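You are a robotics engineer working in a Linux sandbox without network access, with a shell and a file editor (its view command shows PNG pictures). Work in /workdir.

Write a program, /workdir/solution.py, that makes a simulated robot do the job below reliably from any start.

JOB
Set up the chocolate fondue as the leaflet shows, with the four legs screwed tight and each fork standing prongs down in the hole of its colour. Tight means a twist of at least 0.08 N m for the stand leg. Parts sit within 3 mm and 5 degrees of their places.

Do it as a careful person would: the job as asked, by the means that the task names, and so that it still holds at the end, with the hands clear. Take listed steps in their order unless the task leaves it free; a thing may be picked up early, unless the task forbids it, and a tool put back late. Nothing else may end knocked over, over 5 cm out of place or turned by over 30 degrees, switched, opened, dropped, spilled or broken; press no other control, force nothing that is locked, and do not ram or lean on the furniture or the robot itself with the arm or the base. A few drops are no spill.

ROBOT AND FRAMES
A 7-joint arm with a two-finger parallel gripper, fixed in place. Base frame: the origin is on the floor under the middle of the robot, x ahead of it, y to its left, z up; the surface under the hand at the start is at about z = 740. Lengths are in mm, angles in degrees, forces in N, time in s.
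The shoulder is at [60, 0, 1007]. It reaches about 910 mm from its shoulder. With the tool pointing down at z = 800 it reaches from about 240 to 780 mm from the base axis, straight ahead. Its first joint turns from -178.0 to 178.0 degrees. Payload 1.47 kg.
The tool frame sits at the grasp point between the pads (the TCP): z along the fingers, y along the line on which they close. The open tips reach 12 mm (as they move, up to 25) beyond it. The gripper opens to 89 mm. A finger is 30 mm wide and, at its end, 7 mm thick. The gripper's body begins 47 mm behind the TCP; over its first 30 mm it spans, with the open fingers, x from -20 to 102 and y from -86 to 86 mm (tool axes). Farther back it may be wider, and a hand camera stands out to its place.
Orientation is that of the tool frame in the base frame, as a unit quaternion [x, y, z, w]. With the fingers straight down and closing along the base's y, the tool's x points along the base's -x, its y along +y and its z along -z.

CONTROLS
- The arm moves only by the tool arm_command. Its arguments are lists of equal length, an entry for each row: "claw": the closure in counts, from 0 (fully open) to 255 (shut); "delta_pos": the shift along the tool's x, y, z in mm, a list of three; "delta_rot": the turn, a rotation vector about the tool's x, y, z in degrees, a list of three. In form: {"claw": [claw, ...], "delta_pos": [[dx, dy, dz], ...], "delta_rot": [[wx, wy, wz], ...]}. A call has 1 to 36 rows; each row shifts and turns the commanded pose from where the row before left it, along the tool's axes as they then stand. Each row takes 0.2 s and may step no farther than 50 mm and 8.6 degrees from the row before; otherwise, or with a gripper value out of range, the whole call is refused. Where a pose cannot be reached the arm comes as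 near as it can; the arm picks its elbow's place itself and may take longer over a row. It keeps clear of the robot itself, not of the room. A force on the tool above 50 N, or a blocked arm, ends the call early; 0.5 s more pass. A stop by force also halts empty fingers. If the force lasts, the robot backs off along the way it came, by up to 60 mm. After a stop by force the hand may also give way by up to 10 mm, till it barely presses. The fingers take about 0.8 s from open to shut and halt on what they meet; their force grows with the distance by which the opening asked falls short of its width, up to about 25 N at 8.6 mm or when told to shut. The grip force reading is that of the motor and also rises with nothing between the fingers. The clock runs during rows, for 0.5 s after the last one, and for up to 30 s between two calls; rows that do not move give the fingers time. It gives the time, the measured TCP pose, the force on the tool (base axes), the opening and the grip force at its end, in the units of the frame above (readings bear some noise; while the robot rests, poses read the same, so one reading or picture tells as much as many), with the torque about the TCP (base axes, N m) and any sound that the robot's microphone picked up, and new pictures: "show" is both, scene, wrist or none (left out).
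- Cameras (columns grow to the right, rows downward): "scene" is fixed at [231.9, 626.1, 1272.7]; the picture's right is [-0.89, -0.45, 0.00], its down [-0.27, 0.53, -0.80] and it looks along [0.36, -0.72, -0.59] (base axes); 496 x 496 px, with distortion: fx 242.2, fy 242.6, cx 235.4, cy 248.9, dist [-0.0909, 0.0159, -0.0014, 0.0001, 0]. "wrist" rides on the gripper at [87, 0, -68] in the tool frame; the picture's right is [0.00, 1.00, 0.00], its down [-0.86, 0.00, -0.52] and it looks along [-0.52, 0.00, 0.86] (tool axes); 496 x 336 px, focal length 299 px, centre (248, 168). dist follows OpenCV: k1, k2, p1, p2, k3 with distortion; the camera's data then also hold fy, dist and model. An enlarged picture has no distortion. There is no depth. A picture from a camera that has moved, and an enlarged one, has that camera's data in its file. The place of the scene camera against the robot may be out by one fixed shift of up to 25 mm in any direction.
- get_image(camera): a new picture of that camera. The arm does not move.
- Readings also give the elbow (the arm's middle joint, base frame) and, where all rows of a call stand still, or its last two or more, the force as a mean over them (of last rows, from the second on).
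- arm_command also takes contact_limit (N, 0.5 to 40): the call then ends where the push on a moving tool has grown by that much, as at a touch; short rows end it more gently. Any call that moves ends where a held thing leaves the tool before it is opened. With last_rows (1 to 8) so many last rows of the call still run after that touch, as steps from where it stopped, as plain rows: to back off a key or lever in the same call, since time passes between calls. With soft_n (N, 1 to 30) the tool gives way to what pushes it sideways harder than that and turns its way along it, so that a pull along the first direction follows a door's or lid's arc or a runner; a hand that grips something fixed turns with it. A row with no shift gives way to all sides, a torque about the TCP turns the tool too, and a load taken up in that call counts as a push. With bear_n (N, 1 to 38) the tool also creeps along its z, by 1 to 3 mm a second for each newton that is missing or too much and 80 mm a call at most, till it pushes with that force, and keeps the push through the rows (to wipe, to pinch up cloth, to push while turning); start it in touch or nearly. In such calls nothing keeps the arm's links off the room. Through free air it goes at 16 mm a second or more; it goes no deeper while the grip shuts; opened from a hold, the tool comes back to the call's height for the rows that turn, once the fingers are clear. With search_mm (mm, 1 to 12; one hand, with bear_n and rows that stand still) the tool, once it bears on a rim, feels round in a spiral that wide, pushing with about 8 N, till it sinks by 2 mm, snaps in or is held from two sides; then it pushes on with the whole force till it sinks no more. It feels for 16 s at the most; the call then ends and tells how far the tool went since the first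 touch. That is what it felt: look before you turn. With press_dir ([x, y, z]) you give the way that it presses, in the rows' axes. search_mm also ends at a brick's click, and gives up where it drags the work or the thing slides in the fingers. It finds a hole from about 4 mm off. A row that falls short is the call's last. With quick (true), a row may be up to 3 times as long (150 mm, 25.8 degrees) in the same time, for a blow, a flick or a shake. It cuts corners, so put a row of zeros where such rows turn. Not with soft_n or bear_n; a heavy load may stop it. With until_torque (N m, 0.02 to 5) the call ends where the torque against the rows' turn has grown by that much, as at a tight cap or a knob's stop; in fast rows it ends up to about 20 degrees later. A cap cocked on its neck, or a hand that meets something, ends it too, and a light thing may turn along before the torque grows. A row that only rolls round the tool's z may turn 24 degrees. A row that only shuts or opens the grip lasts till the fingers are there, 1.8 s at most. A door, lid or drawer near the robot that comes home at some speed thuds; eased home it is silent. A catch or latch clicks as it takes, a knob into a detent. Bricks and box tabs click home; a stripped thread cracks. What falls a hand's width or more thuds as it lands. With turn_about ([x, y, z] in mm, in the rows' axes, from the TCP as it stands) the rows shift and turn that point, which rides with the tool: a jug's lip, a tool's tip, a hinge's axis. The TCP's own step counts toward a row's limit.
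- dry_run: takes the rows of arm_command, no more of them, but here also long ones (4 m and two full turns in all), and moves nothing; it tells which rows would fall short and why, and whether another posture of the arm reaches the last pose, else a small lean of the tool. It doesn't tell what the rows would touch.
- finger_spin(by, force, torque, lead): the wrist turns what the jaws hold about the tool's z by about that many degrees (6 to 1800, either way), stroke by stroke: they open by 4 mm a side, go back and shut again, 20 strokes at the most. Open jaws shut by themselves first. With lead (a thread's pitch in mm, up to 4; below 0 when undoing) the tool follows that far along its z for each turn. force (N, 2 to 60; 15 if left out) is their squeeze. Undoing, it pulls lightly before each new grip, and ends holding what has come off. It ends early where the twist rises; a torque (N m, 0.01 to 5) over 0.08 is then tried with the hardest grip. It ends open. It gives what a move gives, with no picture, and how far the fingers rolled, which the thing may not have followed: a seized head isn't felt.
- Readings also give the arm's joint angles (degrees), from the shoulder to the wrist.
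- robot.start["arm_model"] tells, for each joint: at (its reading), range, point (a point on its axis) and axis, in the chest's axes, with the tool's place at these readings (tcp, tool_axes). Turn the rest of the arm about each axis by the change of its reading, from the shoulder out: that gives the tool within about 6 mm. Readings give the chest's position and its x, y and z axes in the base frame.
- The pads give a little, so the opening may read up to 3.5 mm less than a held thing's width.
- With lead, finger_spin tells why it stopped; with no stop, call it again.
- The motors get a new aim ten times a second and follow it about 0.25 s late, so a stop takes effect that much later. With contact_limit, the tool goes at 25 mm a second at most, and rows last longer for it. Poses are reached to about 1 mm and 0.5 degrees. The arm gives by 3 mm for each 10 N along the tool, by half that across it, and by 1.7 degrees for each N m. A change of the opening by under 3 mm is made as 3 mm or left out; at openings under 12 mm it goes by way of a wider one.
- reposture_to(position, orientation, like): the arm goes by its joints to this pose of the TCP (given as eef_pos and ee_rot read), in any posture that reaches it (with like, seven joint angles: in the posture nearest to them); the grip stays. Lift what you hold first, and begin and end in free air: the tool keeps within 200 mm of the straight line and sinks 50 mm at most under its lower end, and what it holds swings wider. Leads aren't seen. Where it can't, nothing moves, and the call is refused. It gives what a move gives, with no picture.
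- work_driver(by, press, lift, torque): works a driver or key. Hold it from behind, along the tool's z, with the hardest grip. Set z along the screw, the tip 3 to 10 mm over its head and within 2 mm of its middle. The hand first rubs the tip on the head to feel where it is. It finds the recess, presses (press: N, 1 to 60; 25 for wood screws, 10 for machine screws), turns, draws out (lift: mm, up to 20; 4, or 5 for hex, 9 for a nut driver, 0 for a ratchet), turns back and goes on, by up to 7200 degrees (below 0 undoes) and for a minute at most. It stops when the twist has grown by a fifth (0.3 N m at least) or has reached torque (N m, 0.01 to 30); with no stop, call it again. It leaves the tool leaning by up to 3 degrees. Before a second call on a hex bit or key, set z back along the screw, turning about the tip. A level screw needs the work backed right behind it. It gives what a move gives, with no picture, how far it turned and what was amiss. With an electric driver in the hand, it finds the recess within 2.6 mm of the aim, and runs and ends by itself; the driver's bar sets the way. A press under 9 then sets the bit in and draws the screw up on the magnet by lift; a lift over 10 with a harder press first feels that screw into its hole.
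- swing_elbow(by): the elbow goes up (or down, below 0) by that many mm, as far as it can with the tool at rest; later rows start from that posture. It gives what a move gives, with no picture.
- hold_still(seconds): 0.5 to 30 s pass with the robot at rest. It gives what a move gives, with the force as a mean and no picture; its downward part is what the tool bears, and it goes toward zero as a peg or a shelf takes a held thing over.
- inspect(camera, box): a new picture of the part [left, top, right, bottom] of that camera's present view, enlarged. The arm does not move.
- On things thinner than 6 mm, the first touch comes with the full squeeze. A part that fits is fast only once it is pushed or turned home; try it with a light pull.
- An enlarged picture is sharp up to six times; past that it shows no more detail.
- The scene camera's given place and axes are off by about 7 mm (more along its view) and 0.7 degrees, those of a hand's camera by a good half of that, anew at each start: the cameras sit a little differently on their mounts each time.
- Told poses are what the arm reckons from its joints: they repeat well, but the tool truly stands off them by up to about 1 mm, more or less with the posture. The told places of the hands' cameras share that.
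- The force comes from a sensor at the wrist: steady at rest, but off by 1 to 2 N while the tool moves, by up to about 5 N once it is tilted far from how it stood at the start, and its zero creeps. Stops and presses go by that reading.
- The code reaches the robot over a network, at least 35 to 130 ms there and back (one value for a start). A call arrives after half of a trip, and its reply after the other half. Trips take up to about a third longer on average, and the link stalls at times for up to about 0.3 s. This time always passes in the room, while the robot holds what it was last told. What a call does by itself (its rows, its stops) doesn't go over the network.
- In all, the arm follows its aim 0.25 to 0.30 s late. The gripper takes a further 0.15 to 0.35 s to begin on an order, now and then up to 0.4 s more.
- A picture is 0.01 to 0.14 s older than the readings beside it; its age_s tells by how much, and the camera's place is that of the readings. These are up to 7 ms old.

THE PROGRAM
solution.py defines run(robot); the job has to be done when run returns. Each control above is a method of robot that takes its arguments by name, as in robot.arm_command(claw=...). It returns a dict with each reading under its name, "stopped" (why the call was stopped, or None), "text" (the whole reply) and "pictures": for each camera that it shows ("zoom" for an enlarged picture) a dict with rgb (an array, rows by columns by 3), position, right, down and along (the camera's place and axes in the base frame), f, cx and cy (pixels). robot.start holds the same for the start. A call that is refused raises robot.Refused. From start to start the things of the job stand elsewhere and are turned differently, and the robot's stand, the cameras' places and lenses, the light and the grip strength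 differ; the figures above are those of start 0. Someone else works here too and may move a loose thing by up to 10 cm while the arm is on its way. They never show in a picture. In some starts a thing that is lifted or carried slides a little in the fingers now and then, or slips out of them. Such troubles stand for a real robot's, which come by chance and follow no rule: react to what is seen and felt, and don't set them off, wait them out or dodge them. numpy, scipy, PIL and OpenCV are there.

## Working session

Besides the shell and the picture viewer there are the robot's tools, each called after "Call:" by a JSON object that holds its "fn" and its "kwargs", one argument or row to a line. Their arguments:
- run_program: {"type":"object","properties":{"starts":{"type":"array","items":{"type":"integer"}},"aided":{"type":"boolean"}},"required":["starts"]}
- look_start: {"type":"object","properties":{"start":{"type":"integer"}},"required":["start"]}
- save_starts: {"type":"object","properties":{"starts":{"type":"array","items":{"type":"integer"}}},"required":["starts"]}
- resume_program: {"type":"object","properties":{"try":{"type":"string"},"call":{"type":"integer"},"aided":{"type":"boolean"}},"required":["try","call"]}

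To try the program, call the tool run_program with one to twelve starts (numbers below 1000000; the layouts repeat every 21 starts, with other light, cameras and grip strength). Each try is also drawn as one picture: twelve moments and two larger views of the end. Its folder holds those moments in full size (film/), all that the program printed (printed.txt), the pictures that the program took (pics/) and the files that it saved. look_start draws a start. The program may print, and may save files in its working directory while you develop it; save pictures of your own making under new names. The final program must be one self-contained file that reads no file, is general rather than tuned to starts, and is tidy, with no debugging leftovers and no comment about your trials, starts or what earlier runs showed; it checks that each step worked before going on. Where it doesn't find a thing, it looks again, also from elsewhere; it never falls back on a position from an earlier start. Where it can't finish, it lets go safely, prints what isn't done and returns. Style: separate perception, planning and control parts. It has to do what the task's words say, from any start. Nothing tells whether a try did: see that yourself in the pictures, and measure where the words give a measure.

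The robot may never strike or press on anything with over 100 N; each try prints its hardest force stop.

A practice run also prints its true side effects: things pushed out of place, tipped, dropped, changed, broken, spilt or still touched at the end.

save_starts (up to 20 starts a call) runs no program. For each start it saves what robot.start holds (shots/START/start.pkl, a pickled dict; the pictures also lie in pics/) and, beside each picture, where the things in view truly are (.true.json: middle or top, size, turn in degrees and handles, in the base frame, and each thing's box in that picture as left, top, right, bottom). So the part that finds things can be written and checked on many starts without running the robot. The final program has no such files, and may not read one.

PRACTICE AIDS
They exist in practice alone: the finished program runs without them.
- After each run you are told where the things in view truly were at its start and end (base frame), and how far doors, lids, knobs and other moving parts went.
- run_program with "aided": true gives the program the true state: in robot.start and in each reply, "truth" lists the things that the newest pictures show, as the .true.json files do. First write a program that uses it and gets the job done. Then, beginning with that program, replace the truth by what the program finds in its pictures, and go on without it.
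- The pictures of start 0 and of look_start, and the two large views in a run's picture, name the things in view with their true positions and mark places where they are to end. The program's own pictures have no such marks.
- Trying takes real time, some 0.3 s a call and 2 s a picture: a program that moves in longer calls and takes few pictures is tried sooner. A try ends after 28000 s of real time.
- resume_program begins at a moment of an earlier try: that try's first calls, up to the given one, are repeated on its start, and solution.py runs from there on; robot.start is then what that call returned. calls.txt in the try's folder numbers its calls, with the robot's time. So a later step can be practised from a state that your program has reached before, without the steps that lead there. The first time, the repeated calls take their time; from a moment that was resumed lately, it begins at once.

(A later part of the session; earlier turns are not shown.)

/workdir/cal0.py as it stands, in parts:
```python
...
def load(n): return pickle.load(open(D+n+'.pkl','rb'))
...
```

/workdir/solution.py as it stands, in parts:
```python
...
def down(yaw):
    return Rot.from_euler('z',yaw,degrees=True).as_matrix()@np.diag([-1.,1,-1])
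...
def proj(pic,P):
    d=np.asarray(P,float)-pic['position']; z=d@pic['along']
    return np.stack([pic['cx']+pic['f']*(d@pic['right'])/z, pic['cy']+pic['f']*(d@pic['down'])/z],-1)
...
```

View /workdir/v/a.png

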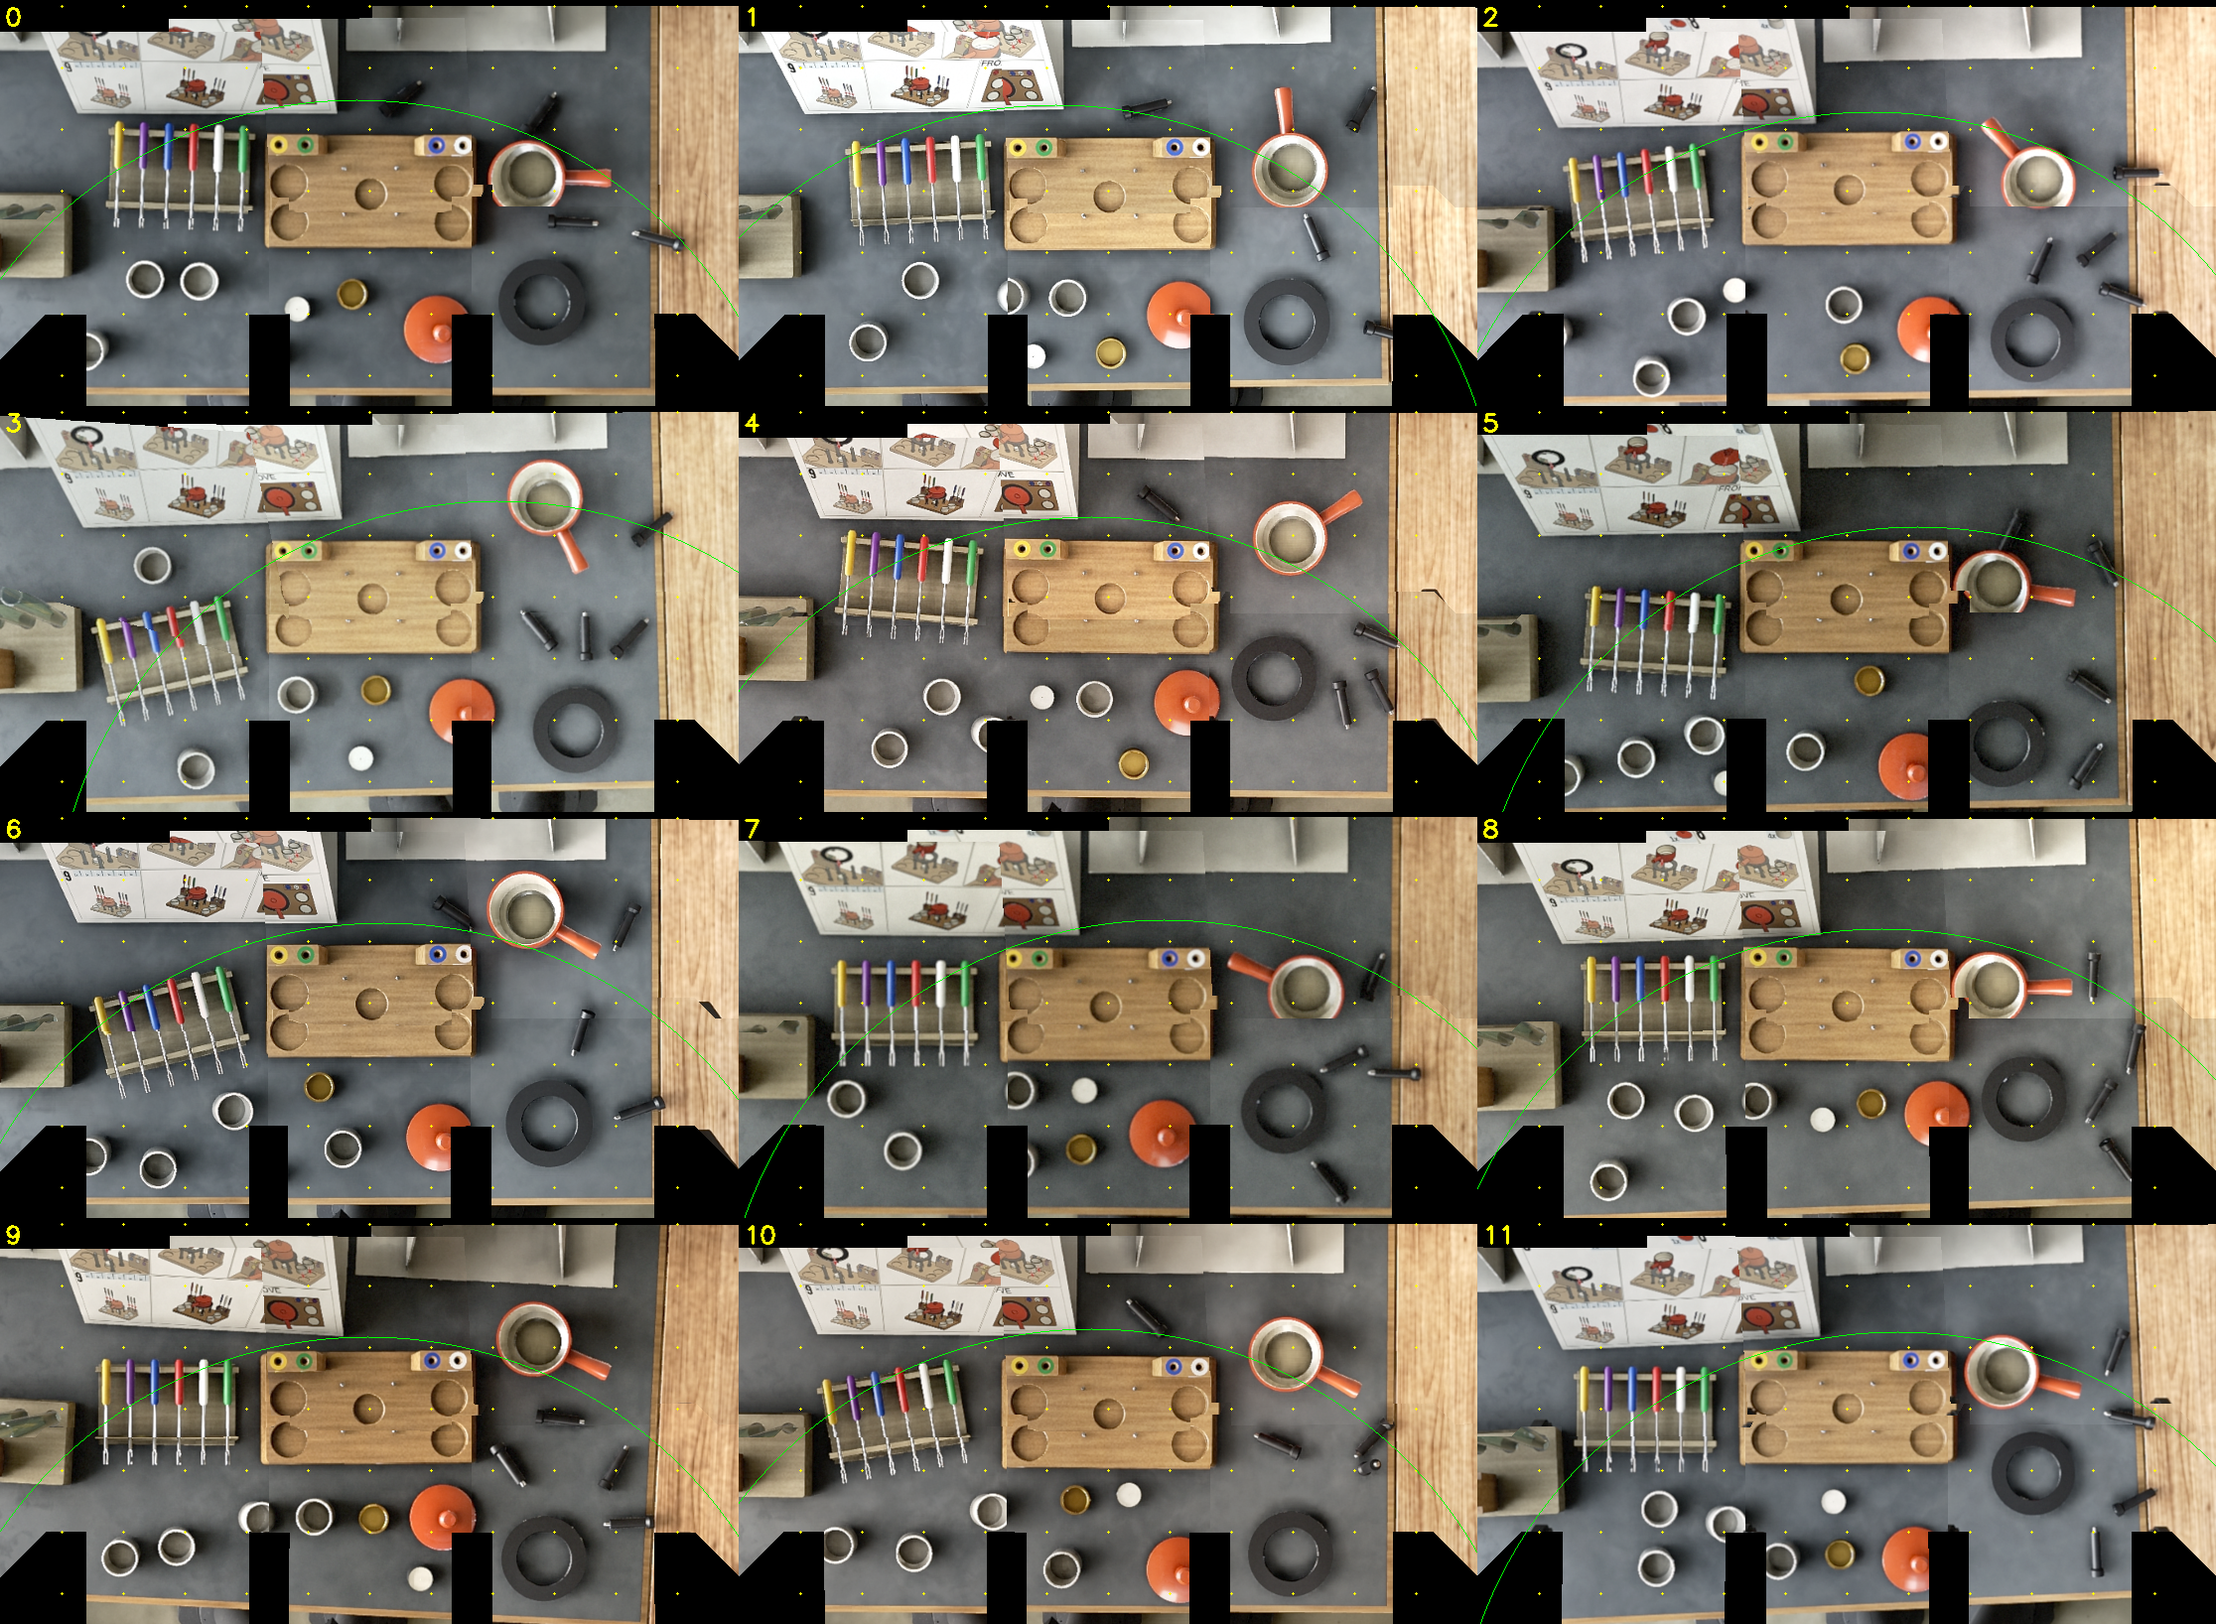

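View /workdir/v/b.png

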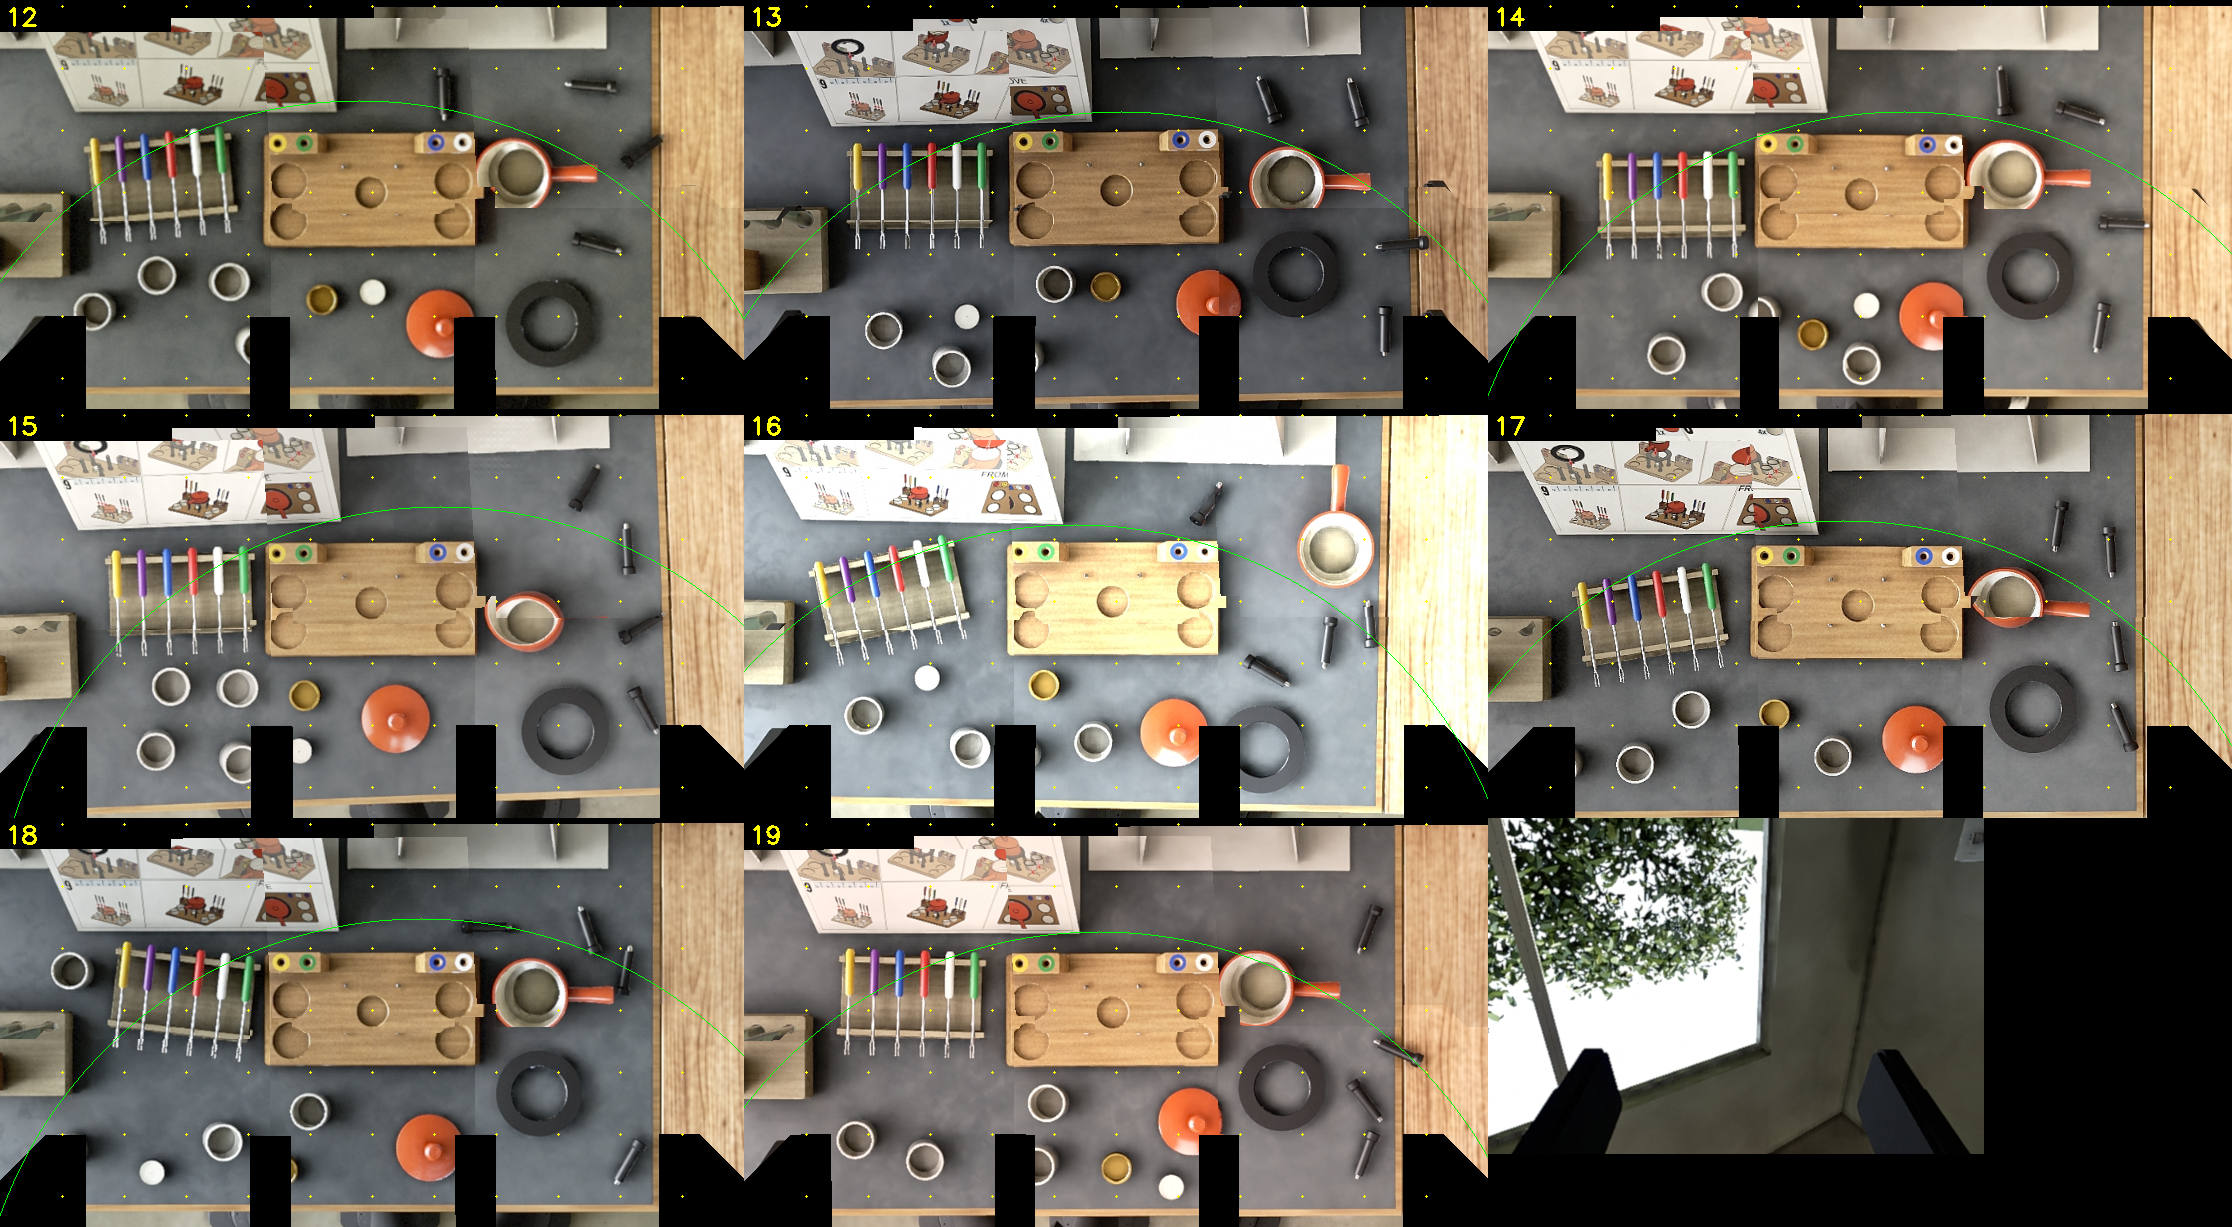

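```bash
mkdir -p /workdir/src; cd /workdir
cat > src/00_base.py <<'E'
"""Sets up the chocolate fondue: legs, holder, tea light, ring, pot, lid, dishes, forks.

Lengths are in mm and angles in degrees. A pose is a 4 x 4 matrix. A part's frame has its origin
in the middle of its underside (a fork's at the prong tips) and z along its axis. The board's
frame has x toward the fork blocks and y to the left.
"""
import itertools
from dataclasses import dataclass, field

import cv2
import numpy as np
from scipy.optimize import least_squares, linear_sum_assignment
from scipy.spatial.transform import Rotation

# ======================================================================================
# Geometry
# ======================================================================================

X, Y, Z = np.eye(3)


def unit(v):
    v = np.asarray(v, float)
    return v / np.maximum(np.linalg.norm(v, axis=-1, keepdims=True), 1e-9)


def dot(a, b):
    return np.sum(a * b, axis=-1)


def pose(rotation=np.eye(3), position=np.zeros(3)):
    """A pose, or an array of poses, from rotation matrices and positions."""
    rotation, position = np.asarray(rotation, float), np.asarray(position, float)
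    result = np.zeros(np.broadcast_shapes(rotation.shape[:-2], position.shape[:-1]) + (4, 4))
    result[..., :3, :3], result[..., :3, 3], result[..., 3, 3] = rotation, position, 1
    return result


def shift(x=0.0, y=0.0, z=0.0):
    return pose(position=np.stack(np.broadcast_arrays(x, y, z), -1))


def turn(axis, angle):
    vector = np.multiply.outer(angle, axis)
    matrices = Rotation.from_rotvec(vector.reshape(-1, 3), degrees=True).as_matrix()
    return pose(matrices.reshape(vector.shape + (3,)))


def inverse(t):
    back = np.swapaxes(t[..., :3, :3], -1, -2)
    return pose(back, -(back @ t[..., :3, 3:])[..., 0])


def apply(t, points):
    return np.asarray(points, float) @ t[:3, :3].T + t[:3, 3]


def frame(z, x, position=np.zeros(3)):
    """The pose with this z axis whose x axis is as near to x as it can be."""
    z = unit(z)
    x = unit(x - z * dot(x, z))
    return pose(np.column_stack([x, np.cross(z, x), z]), position)


def nudge(six):
    """The pose given by three shifts and a rotation vector."""
    return pose(Rotation.from_rotvec(six[3:], degrees=True).as_matrix(), six[:3])


def rotation_vector(t):
    return Rotation.from_matrix(t[:3, :3]).as_rotvec(degrees=True)


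def heading(v):
    return np.degrees(np.arctan2(v[1], v[0]))


def direction(angle):
    return np.stack([np.cos(np.radians(angle)), np.sin(np.radians(angle)), 0 * angle], -1)


def angle_between(a, b):
    return np.degrees(np.arccos(np.clip(dot(unit(a), unit(b)), -1, 1)))


def wrap(angle, period=360):
    return (angle + period / 2) % period - period / 2


def distance(a, b):
    """The level distance between the origins of two poses."""
    return np.linalg.norm(a[..., :2, 3] - b[..., :2, 3], axis=-1)


def blend(a, b, share):
    """The pose that lies this share of the way from a to b."""
    rotation = a @ nudge(np.r_[0, 0, 0, share * rotation_vector(inverse(a) @ b)])
    return pose(rotation[:3, :3], a[:3, 3] + share * (b[:3, 3] - a[:3, 3]))


def steps(a, b, length, angle):
    """Poses from a (left out) to b, no farther apart than this length and angle."""
    count = max(np.linalg.norm(b[:3, 3] - a[:3, 3]) / length,
                np.linalg.norm(rotation_vector(inverse(a) @ b)) / angle, 1)
    count = int(np.ceil(count))
    return [blend(a, b, (i + 1) / count) for i in range(count)]


def grid(*axes):
    return [a.ravel() for a in np.meshgrid(*axes, indexing="ij")]


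def span(limit, step):
    """Values from -limit to limit, zero among them."""
    count = int(limit / step)
    return step * np.arange(-count, count + 1.0)


class Trouble(Exception):
    """A step did not go as planned."""

E
cat > src/10_dims.py <<'E'

# ======================================================================================
# Dimensions of the hand and of the parts
# ======================================================================================

TABLE = 740.0
FULL_OPENING = 88.9
CAMERA_IN_TOOL = frame([-0.517, 0, 0.856], Y, [86.5, 0, -67.4])

BOARD_HALF = (90.0, 172.0)
BOARD_TOP = 22.0
BLOCK_TOP = 84.0
BLOCK_X, BLOCK_Y = (60.5, 86.5), (67.0, 169.0)
STUDS = [(40.0, 40.0), (40.0, -40.0), (-40.0, 40.0), (-40.0, -40.0)]
STUD_TOP = 30.0
DISH_SEATS = [(17.3, 126.4), (17.3, -126.4), (-52.8, 126.4), (-52.8, -126.4)]
HOLES = [(73.5, side * y) for side in (1, -1) for y in (84.2, 118.3, 152.4)]

LEG_SHOULDER = 71.0
FORK_LENGTH = 170.0
FORK_REST_HEIGHT = 24.0
SOCKET_RADIUS = 56.6


def tip_depth(opening):
    """How far the finger tips reach beyond the TCP: they swing forward as they close."""
    return np.sqrt(55.0 ** 2 - (35.5 - (FULL_OPENING - opening) / 2) ** 2) - 30.0


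def finger_boxes(opening):
    """The fingers as boxes (low corner, high corner) in the tool frame."""
    y, tip = opening / 2, tip_depth(opening)
    swing = 0.13 * opening
    one = np.array([[[-15, y, tip - 40], [15, y + 7, tip]],
                    [[-8, y, tip - 42], [8, y + 14, tip - 8]],
                    [[-14, y - 1, tip - 53], [14, y + 17, tip - 40]],
                    [[-14, y * 0.6, tip - 72], [14, y + 27, tip - 50]],
                    [[-8, y * 0.6, tip - 76 - swing], [8, y + 53 - swing, tip - 55]]])
    other = one.copy()
    other[:, :, 1] = -one[:, ::-1, 1]
    return np.concatenate([one, other])


BODY_BOXES = np.array([[[-22, -52, -80], [25, 52, -47]],
                       [[-30, -52, -120], [31, 52, -80]],
                       [[-38, -48, -185], [38, 48, -120]],
                       [[-57, -18, -122], [-30, 18, -81]],
                       [[30, -8, -128], [80, 8, -88]],
                       [[72, -22, -102], [103, 22, -64]]], float)


def corners(boxes):
    pick = np.array(list(itertools.product((0, 1), repeat=3)))
    return boxes[:, pick, np.arange(3)]

E
cat > src/20_vision.py <<'E'

# ======================================================================================
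# Perception: pictures, outlines and how they are matched
# ======================================================================================


def sample(image, uv):
    """The image's values at these (fractional) pixels."""
    flat = np.nan_to_num(uv).reshape(-1, 2).astype(np.float32)
    width = 4096
    padded = np.zeros((-(-len(flat) // width) * width, 2), np.float32)
    padded[:len(flat)] = flat
    values = cv2.remap(image, padded.reshape(-1, width, 2), None, cv2.INTER_LINEAR)
    return values.reshape((-1,) + image.shape[2:])[:len(flat)].reshape(uv.shape[:-1] + image.shape[2:])


def edge_field(tone, blur, dark):
    """Two channels that tell how the edges run, all but regardless of their contrast.

    For a dark thing they are the direction of rising brightness; otherwise the cosine and sine
    of twice the direction in which the colour changes.
    """
    smooth = cv2.GaussianBlur(tone, (0, 0), blur)
    gx = cv2.Sobel(smooth, cv2.CV_32F, 1, 0) * blur / 8
    gy = cv2.Sobel(smooth, cv2.CV_32F, 0, 1) * blur / 8
    floor = 0.04 ** 2
    if dark:
        gx, gy = gx.mean(2), gy.mean(2)
        return np.dstack([gx, gy]) / np.sqrt(gx * gx + gy * gy + floor)[..., None]
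    xx, yy, xy = (gx * gx).mean(2), (gy * gy).mean(2), (gx * gy).mean(2)
    return np.dstack([xx - yy, 2 * xy]) / (xx + yy + floor)[..., None]


class View:
    """A picture of the hand camera, with the camera's pose and the part that the fingers hide."""

    def __init__(self, picture, mount, tool, opening):
        self.rgb = np.asarray(picture["rgb"])[..., :3].astype(np.float32)
        self.tone = np.log(self.rgb + 10)
        axes = np.column_stack([picture[k] for k in ("right", "down", "along")])
        self.told = pose(Rotation.from_matrix(axes).as_matrix(), picture["position"])
        self.f, self.centre = picture["f"], np.array([picture["cx"], picture["cy"]]) - 0.5
        self.tool, self.opening = tool, opening
        self.fields = {}
        self.mount(mount)

    def mount(self, correction):
        """Applies the correction of the camera's told pose, None while it is not known."""
        self.camera = self.told if correction is None else self.told @ correction
        self.eye = self.camera[:3, 3]
        margin = 5.0 if correction is None else 1.2
        self.clear = np.zeros(self.rgb.shape[:2], np.float32)
        self.clear[2:-2, 2:-2] = 1
        for box in corners(finger_boxes(self.opening) + [[-margin], [margin]]):
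            points = apply(self.tool, box)
            if self.depth(points).min() > 15:
                cv2.fillConvexPoly(self.clear, cv2.convexHull(self.project(points).astype(np.int32)), 0)

    def depth(self, points):
        return (points - self.eye) @ self.camera[:3, 2]

    def project(self, points):
        local = (points - self.eye) @ self.camera[:3, :3]
        return local[..., :2] / np.maximum(local[..., 2:], 1e-3) * self.f + self.centre

    def ground(self, uv, height):
        """The points at this height that these pixels show."""
        uv = np.asarray(uv, float)
        rays = np.concatenate([(uv - self.centre) / self.f, np.ones_like(uv[..., :1])], -1)
        rays = rays @ self.camera[:3, :3].T
        return self.eye + rays * (height - self.eye[2]) / np.minimum(rays[..., 2:], -0.3)

    def sees(self, uv):
        return sample(self.clear, uv) > 0.99

    def field(self, blur, dark):
        key = (round(max(blur, 1.0) * 2) / 2, dark)
        if key not in self.fields:
            self.fields[key] = edge_field(self.tone, *key)
        return self.fields[key]

    def colours(self, points):
        uv = self.project(points)
        return sample(self.rgb, uv)[self.sees(uv)]


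class Outline:
    """The edges by which a thing shows in a picture, in its own frame.

    A row holds a point on an axis, the axis, a radius, an angle round the axis and a kind. Rims
    and lines are fixed on the thing; sides and ends make up the silhouette of a round body and
    depend on where it is seen from.
    """

    RIM, SIDE, TOP, BOTTOM, LINE = range(5)

    def __init__(self, dark=False):
        self.dark = dark
        self.rows = np.zeros((0, 12))

    def _add(self, kind, at, heights, radii, angles):
        heights, radii, angles = (a.ravel() for a in np.broadcast_arrays(heights, radii, angles))
        centres = apply(at, np.outer(heights, Z))
        axes = np.tile(np.r_[at[:3, 2], at[:3, 0]], (len(heights), 1))
        rows = np.column_stack([centres, axes, radii, np.radians(angles), np.full(len(heights), kind)])
        self.rows = np.vstack([self.rows, rows])
        return self

    def rim(self, height, radius, count=36, at=np.eye(4)):
        return self._add(self.RIM, at, height, radius, np.arange(count) * 360 / count)

    def sides(self, heights, radii, count=12, at=np.eye(4)):
        along = np.linspace(*heights, count)[:, None]
        return self._add(self.SIDE, at, along, np.linspace(*np.broadcast_to(radii, 2), count)[:, None], [0, 180])

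    def end(self, height, radius, top, count=7, at=np.eye(4), angles=(30, 150)):
        return self._add(self.TOP if top else self.BOTTOM, at, height, radius, np.linspace(*angles, count))

    def line(self, a, b, count):
        a, b = np.asarray(a, float), np.asarray(b, float)
        at = frame(b - a, np.cross(b - a, [0.1, 0.2, 1.0]), a)
        return self._add(self.LINE, at, np.linalg.norm(b - a) * (np.arange(count) + 0.5) / count, 0, 0)

    def edges(self, poses, eye):
        """Points, tangents and outward directions of the edges, and which of them can show."""
        rotation = np.swapaxes(poses[..., :3, :3], -1, -2)
        centre = self.rows[:, :3] @ rotation + poses[..., None, :3, 3]
        axis, fixed = self.rows[:, 3:6] @ rotation, self.rows[:, 6:9] @ rotation
        radius, angle, kind = self.rows[:, 9], self.rows[:, 10], self.rows[:, 11]
        sight = centre - eye
        along = dot(sight, axis)
        across = sight - axis * along[..., None]
        lean = np.minimum(radius / np.maximum(np.linalg.norm(across, axis=-1), 1e-6), 1)
        sign = (kind == self.TOP) * 1.0 - (kind == self.BOTTOM)
        side, rim = kind == self.SIDE, kind == self.RIM
        toward = np.where(rim[:, None], fixed, -unit(across))
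        share = np.where(side, lean, np.sin(angle) * np.where(sign == 0, 1, sign * np.sign(along)))
        sideways = np.where(side, np.sqrt(1 - lean ** 2), 1) * np.cos(angle)
        radial = toward * share[..., None] + np.cross(toward, axis) * sideways[..., None]
        tangent = np.where((side | (kind == self.LINE))[:, None], axis, np.cross(axis, radial))
        shows = ~((side | (sign * along > 0)) & (lean > 0.6))
        return centre + radial * radius[:, None], tangent, radial + axis * sign[:, None], shows

    def in_picture(self, poses, view):
        """Pixels and outward normals of the edges, their mm per pixel, and which are in view."""
        points, tangents, outward, shows = self.edges(poses, view.eye)
        uv = view.project(points)
        normals = unit((view.project(points + 0.1 * tangents) - uv)[..., ::-1] * [1, -1])
        normals *= np.where(dot(view.project(points + 0.1 * outward) - uv, normals) < 0, -1, 1)[..., None]
        return uv, normals, view.depth(points) / view.f, shows & view.sees(uv)


def agreement(values, normals, dark):
    """How well an edge field agrees with edges that have these normals, from -1 to 1."""
    if dark:
        along = dot(values, normals)
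        return along * np.abs(along)
    nx, ny = normals[..., 0], normals[..., 1]
    return values[..., 0] * (nx * nx - ny * ny) + values[..., 1] * 2 * nx * ny


def score(views, outline, poses, blur=1.0, least=0.6):
    """How well the outline at these poses matches the views; blur is in mm.

    An outline of which less than the share `least` is in view is marked down.
    """
    if poses.ndim == 3 and len(poses) > 2000:
        return np.concatenate([score(views, outline, poses[i:i + 2000], blur, least)
                               for i in range(0, len(poses), 2000)])
    total, count = 0.0, 0.0
    for view in views:
        uv, normals, scale, seen = outline.in_picture(poses, view)
        values = sample(view.field(min(blur / max(np.median(scale), 0.05), 8), outline.dark), uv)
        total = total + np.sum(agreement(values, normals, outline.dark) * seen, -1)
        count = count + seen.sum(-1)
    return total / np.maximum(count, least * len(outline.rows))


def nearest_edges(view, outline, at, reach):
    """For each point of the outline, the best edge in the picture within reach (mm) of it."""
    uv, normals, scale, seen = outline.in_picture(at, view)
    reach = np.maximum(reach / np.maximum(scale, 0.02), 2.0)
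    offsets = np.linspace(-1, 1, 33)
    line = uv[:, None] + normals[:, None] * (reach[:, None] * offsets)[..., None]
    tangents = normals[:, None, ::-1] * [1, -1]
    step = normals[:, None] * np.maximum(reach / 10, 0.8)[:, None, None]
    change = np.mean([sample(view.tone, line + k * tangents + step) - sample(view.tone, line + k * tangents - step)
                      for k in (-2, -1, 0, 1, 2)], axis=0)
    strength = change.mean(-1) if outline.dark else np.sqrt(np.mean(change ** 2, -1))
    peak = (strength[:, 1:-1] >= strength[:, :-2]) & (strength[:, 1:-1] > strength[:, 2:])
    merit = peak * np.sqrt(np.maximum(strength[:, 1:-1], 0)) * np.exp(-offsets[1:-1] ** 2)
    best, index = merit.argmax(1) + 1, np.arange(len(uv))
    before, top, after = (strength[index, best + k] for k in (-1, 0, 1))
    fraction = np.clip(0.5 * (before - after) / np.minimum(before - 2 * top + after, -1e-6), -0.5, 0.5)
    found = uv + normals * (reach * (offsets[best] + fraction / 16))[:, None]
    usable = seen & (merit.max(1) > 0) & view.sees(line[:, 0]) & view.sees(line[:, -1])
    return found, normals, scale, usable * np.clip(top / 0.2, 0, 1)


def refine(views, outline, place, spread, reaches):
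    """The parameters for which the outline at place(parameters, view) lies on the views' edges.

    spread tells how far from zero each parameter is expected to be; 0 keeps it there.
    """
    spread = np.asarray(spread, float)
    free = spread > 0

    def expand(scaled):
        parameters = np.zeros(len(spread))
        parameters[free] = scaled * spread[free]
        return parameters

    def residuals(scaled, matches, width):
        parts = []
        for view, (found, normals, scale, weight) in zip(views, matches):
            points = outline.edges(place(expand(scaled), view), view.eye)[0]
            miss = dot(view.project(points) - found, normals) * scale / width
            parts.append(np.sqrt(weight * np.log1p(miss ** 2)) * np.sign(miss))
        return np.concatenate(parts + [scaled])

    scaled = np.zeros(free.sum())
    for reach in reaches:
        matches = [nearest_edges(v, outline, place(expand(scaled), v), reach) for v in views]
        scaled = least_squares(residuals, scaled, args=(matches, reach / 4), max_nfev=8).x
    return expand(scaled)


def fit(views, outline, start, spread, axes=None, reaches=(3, 2, 1.2, 0.8)):
    """The pose near start at which the outline fits best.

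    spread is given along and about the axes of the pose `axes`: the room's, at the thing's
    origin, unless given.
    """
    axes = pose(position=start[:3, 3]) if axes is None else axes
    rest = inverse(axes) @ start
    return axes @ nudge(refine(views, outline, lambda p, _: axes @ nudge(p) @ rest, spread, reaches)) @ rest


def around(start, limit, step, turn_limit=0, turn_step=1, pivot=np.zeros(3)):
    """Poses near start: shifted on a level grid and turned about the upright through the pivot."""
    dx, dy, yaw = grid(span(limit, step), span(limit, step), span(turn_limit, turn_step))
    centre = pose(position=apply(start, pivot))
    return shift(dx, dy) @ centre @ turn(Z, yaw) @ inverse(centre) @ start


def best_of(views, outline, poses, blur=1.5):
    return poses[np.argmax(score(views, outline, poses, blur))]


def scan(view, outline, rest, height, yaws, threshold, count=12, cell=1.5):
    """Level poses at which the outline may lie, found in a top view of the plane at this height.

    rest is the thing's pose when it is at the room's x = y = 0 and not turned.
    """
    rows, columns = view.rgb.shape[:2]
    seen = view.ground([[0, 0], [columns, 0], [0, rows], [columns, rows]], height)[:, :2]
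    low, high = np.maximum(seen.min(0), view.eye[:2] - 550), np.minimum(seen.max(0), view.eye[:2] + 550)
    x, y = np.meshgrid(np.arange(low[0], high[0], cell), np.arange(low[1], high[1], cell))
    if min(x.shape) < 8:
        return []
    uv = view.project(np.dstack([x, y, np.full_like(x, height)]))
    valid = cv2.erode(view.sees(uv).astype(np.float32), np.ones((5, 5)))
    edges = edge_field(sample(view.tone, uv), 1.0, outline.dark) * valid[..., None]
    best, best_yaw = np.full(x.shape, -1.0), np.zeros(x.shape)
    for yaw in yaws:
        points, tangents, outward, shows = outline.edges(turn(Z, yaw) @ rest, np.array([0.0, 0.0, 1e5]))
        shows = shows & (np.abs(points[:, 2] - height) < 10) & (np.linalg.norm(tangents[:, :2], axis=1) > 0.5)
        normals = unit(np.cross(tangents, Z))
        nx, ny = (normals * np.where(dot(normals, outward) < 0, -1, 1)[:, None])[shows, :2].T
        weights = (nx, ny) if outline.dark else (nx * nx - ny * ny, 2 * nx * ny)
        cells = np.round(points[shows, :2] / cell).astype(int)
        half = np.abs(cells).max()
        match = 0
        for channel, weight in enumerate(weights):
            kernel = np.zeros((2 * half + 1, 2 * half + 1), np.float32)
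            np.add.at(kernel, (cells[:, 1] + half, cells[:, 0] + half), weight / len(cells))
            match = match + cv2.filter2D(edges[..., channel], -1, kernel, borderType=cv2.BORDER_CONSTANT)
        best_yaw[match > best] = yaw
        best = np.maximum(best, match)
    peaks = np.argwhere((best > threshold) & (best >= cv2.dilate(best, np.ones((13, 13)))))
    peaks = sorted(map(tuple, peaks), key=lambda p: -best[p])[:count]
    return [shift(x[p], y[p]) @ turn(Z, best_yaw[p]) @ rest for p in peaks]

E
cat > src/25_board.py <<'E'

# ======================================================================================
# Perception: the board, the camera's calibration and the furniture
# ======================================================================================


def board_outline():
    outline = Outline()
    hx, hy = BOARD_HALF
    for side in (1, -1):
        outline.line([-hx + 8, side * hy, BOARD_TOP - 1], [BLOCK_X[0] - 10, side * hy, BOARD_TOP - 1], 14)
    outline.line([-hx, -hy + 8, BOARD_TOP - 1], [-hx, hy - 8, BOARD_TOP - 1], 30)
    outline.line([hx, -50, BOARD_TOP - 1], [hx, 50, BOARD_TOP - 1], 10)
    outline.rim(BOARD_TOP - 0.5, 25.0, 24)
    for x, y in DISH_SEATS:
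        outline.rim(BOARD_TOP - 1, 28.3, 20, shift(x, y))
    for x, y in HOLES:
        outline.rim(BLOCK_TOP, 11.0, 16, shift(x, y))
    return outline


def board_marks():
    """The board's sharpest edges: the rings round the holes, the stud tips and the middle seat."""
    outline = Outline().rim(BOARD_TOP - 0.3, 25.2, 48)
    for x, y in HOLES:
        outline.rim(BLOCK_TOP, 10.95, 28, shift(x, y)).rim(BLOCK_TOP, 6.0, 14, shift(x, y))
    for x, y in STUDS:
        outline.rim(STUD_TOP, 2.05, 8, shift(x, y))
    return outline


BOARD_OUTLINE, BOARD_MARKS = board_outline(), board_marks()


def find_board(view):
    """The board's rough pose if this view shows it, else None."""
    found = scan(view, BOARD_OUTLINE, shift(z=TABLE), TABLE + BOARD_TOP, np.arange(0, 360, 3.0), 0.2, 4, 2.5)
    found = [t @ turn(Z, half) for t in found for half in (0, 180)]
    found = [best_of([view], BOARD_OUTLINE, around(t, 8, 2, 3, 1), 2) for t in found]
    merits = [score([view], BOARD_OUTLINE, t, 2, least=0.8) for t in found]
    return found[np.argmax(merits)] if found and max(merits) > 0.4 else None


def calibrate(views, board):
    """The correction of the camera's told pose, and the board's pose, from views all round it."""
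    singles = [best_of([v], BOARD_OUTLINE, around(board, 12, 2, 2, 1), 2) for v in views]
    singles = [fit([v], BOARD_OUTLINE, t, [3, 3, 5, 1, 1, 1], reaches=(4, 3, 2)) for v, t in zip(views, singles)]
    landmarks = np.array([[x, y, BLOCK_TOP] for x, y in HOLES] + [[x, y, BOARD_TOP] for x, y in DISH_SEATS])
    spread = np.array([4, 4, 4, 0.5, 0.5, 0.5, 10, 10, 1.5, 0, 0, 2])

    def seen_at(parameters, view):
        return view.camera @ inverse(view.told @ nudge(parameters[:6])) @ board @ nudge(parameters[6:])

    def mismatch(scaled):
        misses = []
        for view, single in zip(views, singles):
            uv = view.project(apply(single, landmarks))
            miss = view.project(apply(seen_at(scaled * spread, view), landmarks)) - uv
            misses.append((miss * view.sees(uv)[:, None] * 300 / view.f).ravel())
        return np.concatenate(misses + [0.5 * scaled])

    rough = least_squares(mismatch, np.zeros(12), loss="soft_l1").x * spread
    return nudge(rough[:6]), board @ nudge(rough[6:])


def sharpen_calibration(views, mount, board):
    """The same, more exactly, from enlarged views of the board's marks."""
    def seen_at(parameters, view):
        return view.camera @ inverse(view.told @ mount @ nudge(parameters[:6])) @ board @ nudge(parameters[6:])

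    fine = refine(views, BOARD_MARKS, seen_at, [2, 2, 2, 0.4, 0.4, 0.4, 2, 2, 1, 0, 0, 0.5], (2.5, 2, 1.5, 1, 0.8))
    return mount @ nudge(fine[:6]), board @ nudge(fine[6:])


def hole_colours(views, board):
    """The colour of the ring round each fork hole."""
    ring = 8.5 * direction(np.arange(0, 360, 20.0))
    return [np.median(np.vstack([v.colours(apply(board, ring + [x, y, BLOCK_TOP])) for v in views]), axis=0)
            for x, y in HOLES]

E
cat > build.py <<'E'
import glob,sys
s=''.join(open(f).read() for f in sorted(glob.glob('/workdir/src/*.py'))).rstrip('\n')+'\n'
open('/workdir/sol.py','w').write(s)
if len(sys.argv)>1:
    for a in sys.argv[1:]:
        if a!='final': s+='\n\n'+open(f'/workdir/{a}.py').read()
    open('/workdir/solution.py','w').write(s)
E
cat > off.py <<'E'
import pickle,glob,time,os
from sol import *
np.set_printoptions(precision=2,suppress=True,linewidth=170)
DS=[f'runs/008_start{i}' for i in range(10)]+[f'runs/009_start{i}' for i in range(10,20)]
def loadv(f,mount=None):
    p=pickle.load(open(f,'rb')); return View(p,mount,pose(p['tool'][1],p['tool'][0]),p['width'])
def truth(d): return pickle.load(open(d+'/truth.pkl','rb'))
def draw(view,items,gamma=0.7,sc=1):
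    im=(255*(view.rgb/255)**gamma).astype(np.uint8)[:,:,::-1].copy()
    im[view.clear<.5]=(im[view.clear<.5]*[1,0.8,0.8]+[25,0,0]).clip(0,255)
    if sc!=1: im=cv2.resize(im,None,fx=sc,fy=sc,interpolation=cv2.INTER_CUBIC)
    for o,t in items:
        uv,n,s,seen=o.in_picture(t,view)
        for p in uv[seen]: cv2.circle(im,tuple(int(round(((x+.5)*sc-.5)*8)) for x in p),7,(0,255,0),-1,shift=3)
    return im
def tile(ims,cols,f='v/a.png'):
    h=max(i.shape[0] for i in ims);w=max(i.shape[1] for i in ims)
    M=np.zeros((-(-len(ims)//cols)*h,cols*w,3),np.uint8)
    for k,i in enumerate(ims): M[k//cols*h:k//cols*h+i.shape[0],k%cols*w:k%cols*w+i.shape[1]]=i
    cv2.imwrite(f,M)
E
python3 build.py; cat > t1.py <<'E'
from off import *
out={}
for d in DS:
    b=[t for t in truth(d) if t['name']=='fondue board'][0]; t0=time.time()
    V=[loadv(f) for f in sorted(glob.glob(d+'/c?.pkl'))]; S=[loadv(f) for f in sorted(glob.glob(d+'/s?.pkl'))]
    B=find_board(S[2]); t1=time.time()
    if B is None: print(d,'none'); continue
    other=find_board(S[4])
    m,B2=calibrate(V+S[2:4],B)
    for v in V+S: v.mount(m)
    m3,B3=sharpen_calibration(V+S[2:4],m,B2)
    for v in V+S: v.mount(m3)
    e=lambda B:np.r_[B[:3,3]-b['centre']+[0,0,42],heading(B[:3,0])-b['yaw']-90]
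    print(d[-2:],other is None,e(B),e(B2),e(B3),m3[:3,3],rotation_vector(m3),'%.2f %.1fs %.1fs'%(score(V,BOARD_MARKS,B3,0.5),t1-t0,time.time()-t1))
    out[d]=(m3,B3)
pickle.dump(out,open('cal.pkl','wb'))
E
python3 t1.py
```

```text
t0 True [-1.58 -0.33  0.    0.  ] [-0.04  0.11  0.67 -0.58] [ 0.3  -0.56  0.22 -0.92] [-3.03 -0.76  3.41] [0.17 0.31 0.72] 0.76 1.0s 2.1s
t1 True [-2.53 -4.93  0.    0.  ] [-1.08 -0.58  1.3   0.27] [-0.64 -0.65  1.41  0.49] [ 0.95 -0.92  1.27] [ 0.52 -0.47 -0.36] 0.80 1.2s 2.3s
t2 True [ 4.35 -2.65  0.    0.  ] [-0.51 -0.51  1.24  0.12] [-0.06 -1.36  1.77  0.32] [ 0.25  0.86 -7.8 ] [-0.48 -0.47 -0.02] 0.75 1.0s 2.2s
t3 True [-1.79 -4.29  0.    0.  ] [-1.48 -0.43 -0.13  0.49] [-1.33 -1.39 -0.32  0.69] [-3.16 -1.18 -3.34] [-0.32 -0.24 -0.55] 0.77 1.1s 2.0s
t4 True [ 3.04 -2.01  0.   -1.  ] [-0.39 -1.26  0.12 -0.31] [ 0.17 -1.47  0.44 -0.  ] [-3.68  2.97 -5.68] [ 0.32  0.12 -0.66] 0.80 1.3s 2.3s
t5 True [-3.84  0.62  0.    0.  ] [-0.61  0.79  0.71 -0.35] [ 0.2   0.15  1.11 -0.11] [-0.35 -2.97  0.86] [-0.3   0.2  -0.03] 0.78 1.2s 2.1s
t6 True [ 2.18 -0.93  0.    0.  ] [ 0.02  0.1   1.35 -0.15] [ 0.58 -0.07  1.46  0.08] [-2.51  0.03  4.14] [-0.28 -0.02  0.22] 0.82 1.2s 2.3s
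t7 True [-3.65  6.16  0.    0.  ] [1.04 0.92 0.48 0.54] [ 0.93 -0.06 -0.07  0.83] [ 2.27 -3.9   1.01] [ 0.03  0.07 -0.76] 0.75 0.9s 2.0s
t8 True [-2.48 -2.09  0.   -1.  ] [ 0.03  0.36  0.02 -0.49] [ 0.89  0.21  0.3  -0.25] [ 0.1  -3.32 -2.73] [-0.01 -0.21 -0.24] 0.78 1.2s 2.2s
t9 True [ 0.26  2.96 -0.    0.  ] [-0.61  0.37  0.67  0.46] [-0.17  0.09  0.04  0.6 ] [ 0.54  0.74 -4.41] [-0.18  0.04 -0.2 ] 0.79 1.1s 2.3s
10 True [-2.69 -4.33  0.    0.  ] [ 0.22 -0.11  1.21 -0.01] [ 0.81 -0.31  1.14  0.16] [-0.73 -5.38 -4.76] [ 0.07 -0.07 -0.57] 0.81 1.2s 2.2s
11 True [ 1.93 -3.09  0.   -0.  ] [-0.11  0.38 -0.14  0.38] [-0.61 -0.23 -0.15  0.64] [-2.8   3.66 -8.97] [ 0.07  0.15 -0.56] 0.78 1.2s 2.2s
12 True [3.2  3.92 0.   0.  ] [-0.21  0.03  1.54 -0.2 ] [ 0.03 -0.87  1.12  0.27] [3.32 2.39 1.3 ] [-0.13 -0.14  0.  ] 0.75 0.9s 1.9s
13 True [5.04 1.17 0.   0.  ] [-0.3   0.49  0.57  0.46] [-0.16  0.06  0.91  0.57] [ 1.83  4.75 -1.03] [-0.19 -0.28  0.12] 0.81 0.9s 1.9s
14 True [ 0.81  0.58  0.   -1.  ] [-0.27 -0.12  0.36 -0.18] [ 0.75 -0.25  0.18  0.11] [-0.32  1.15  3.37] [ 0.06 -0.1  -0.35] 0.77 1.1s 2.1s
15 True [ 0.92  3.43 -0.   -0.  ] [-0.17 -0.19 -0.08  0.05] [ 0.03 -0.68  0.38 -0.49] [1.55 0.36 6.75] [-0.15  0.22  0.92] 0.77 0.9s 1.9s
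16 True [-2.23  6.14  0.    0.  ] [ 0.28  0.48 -0.44  0.17] [0.74 0.44 0.29 0.4 ] [ 6.24 -0.9   5.02] [-0.59 -0.21 -0.23] 0.72 1.1s 2.2s
17 True [-2.79  4.94  0.   -1.  ] [ 0.24  0.57 -1.4  -0.78] [ 0.02  0.08 -1.71 -0.47] [ 2.83 -1.69  6.55] [0.22 0.18 0.29] 0.80 0.9s 1.9s
18 True [0.44 1.29 0.   0.  ] [-0.54 -0.1   1.74 -0.14] [-0.21 -0.73  1.96  0.09] [ 0.72 -0.9  -3.73] [-0.37 -0.13 -0.03] 0.77 0.9s 1.9s
19 True [-4.25  4.61  0.    0.  ] [-0.64 -0.54  0.84  0.03] [ 0.15 -0.64  1.09  0.28] [ 4.11 -0.78  0.8 ] [-0.22  0.24  0.1 ] 0.77 1.1s 2.1s
```

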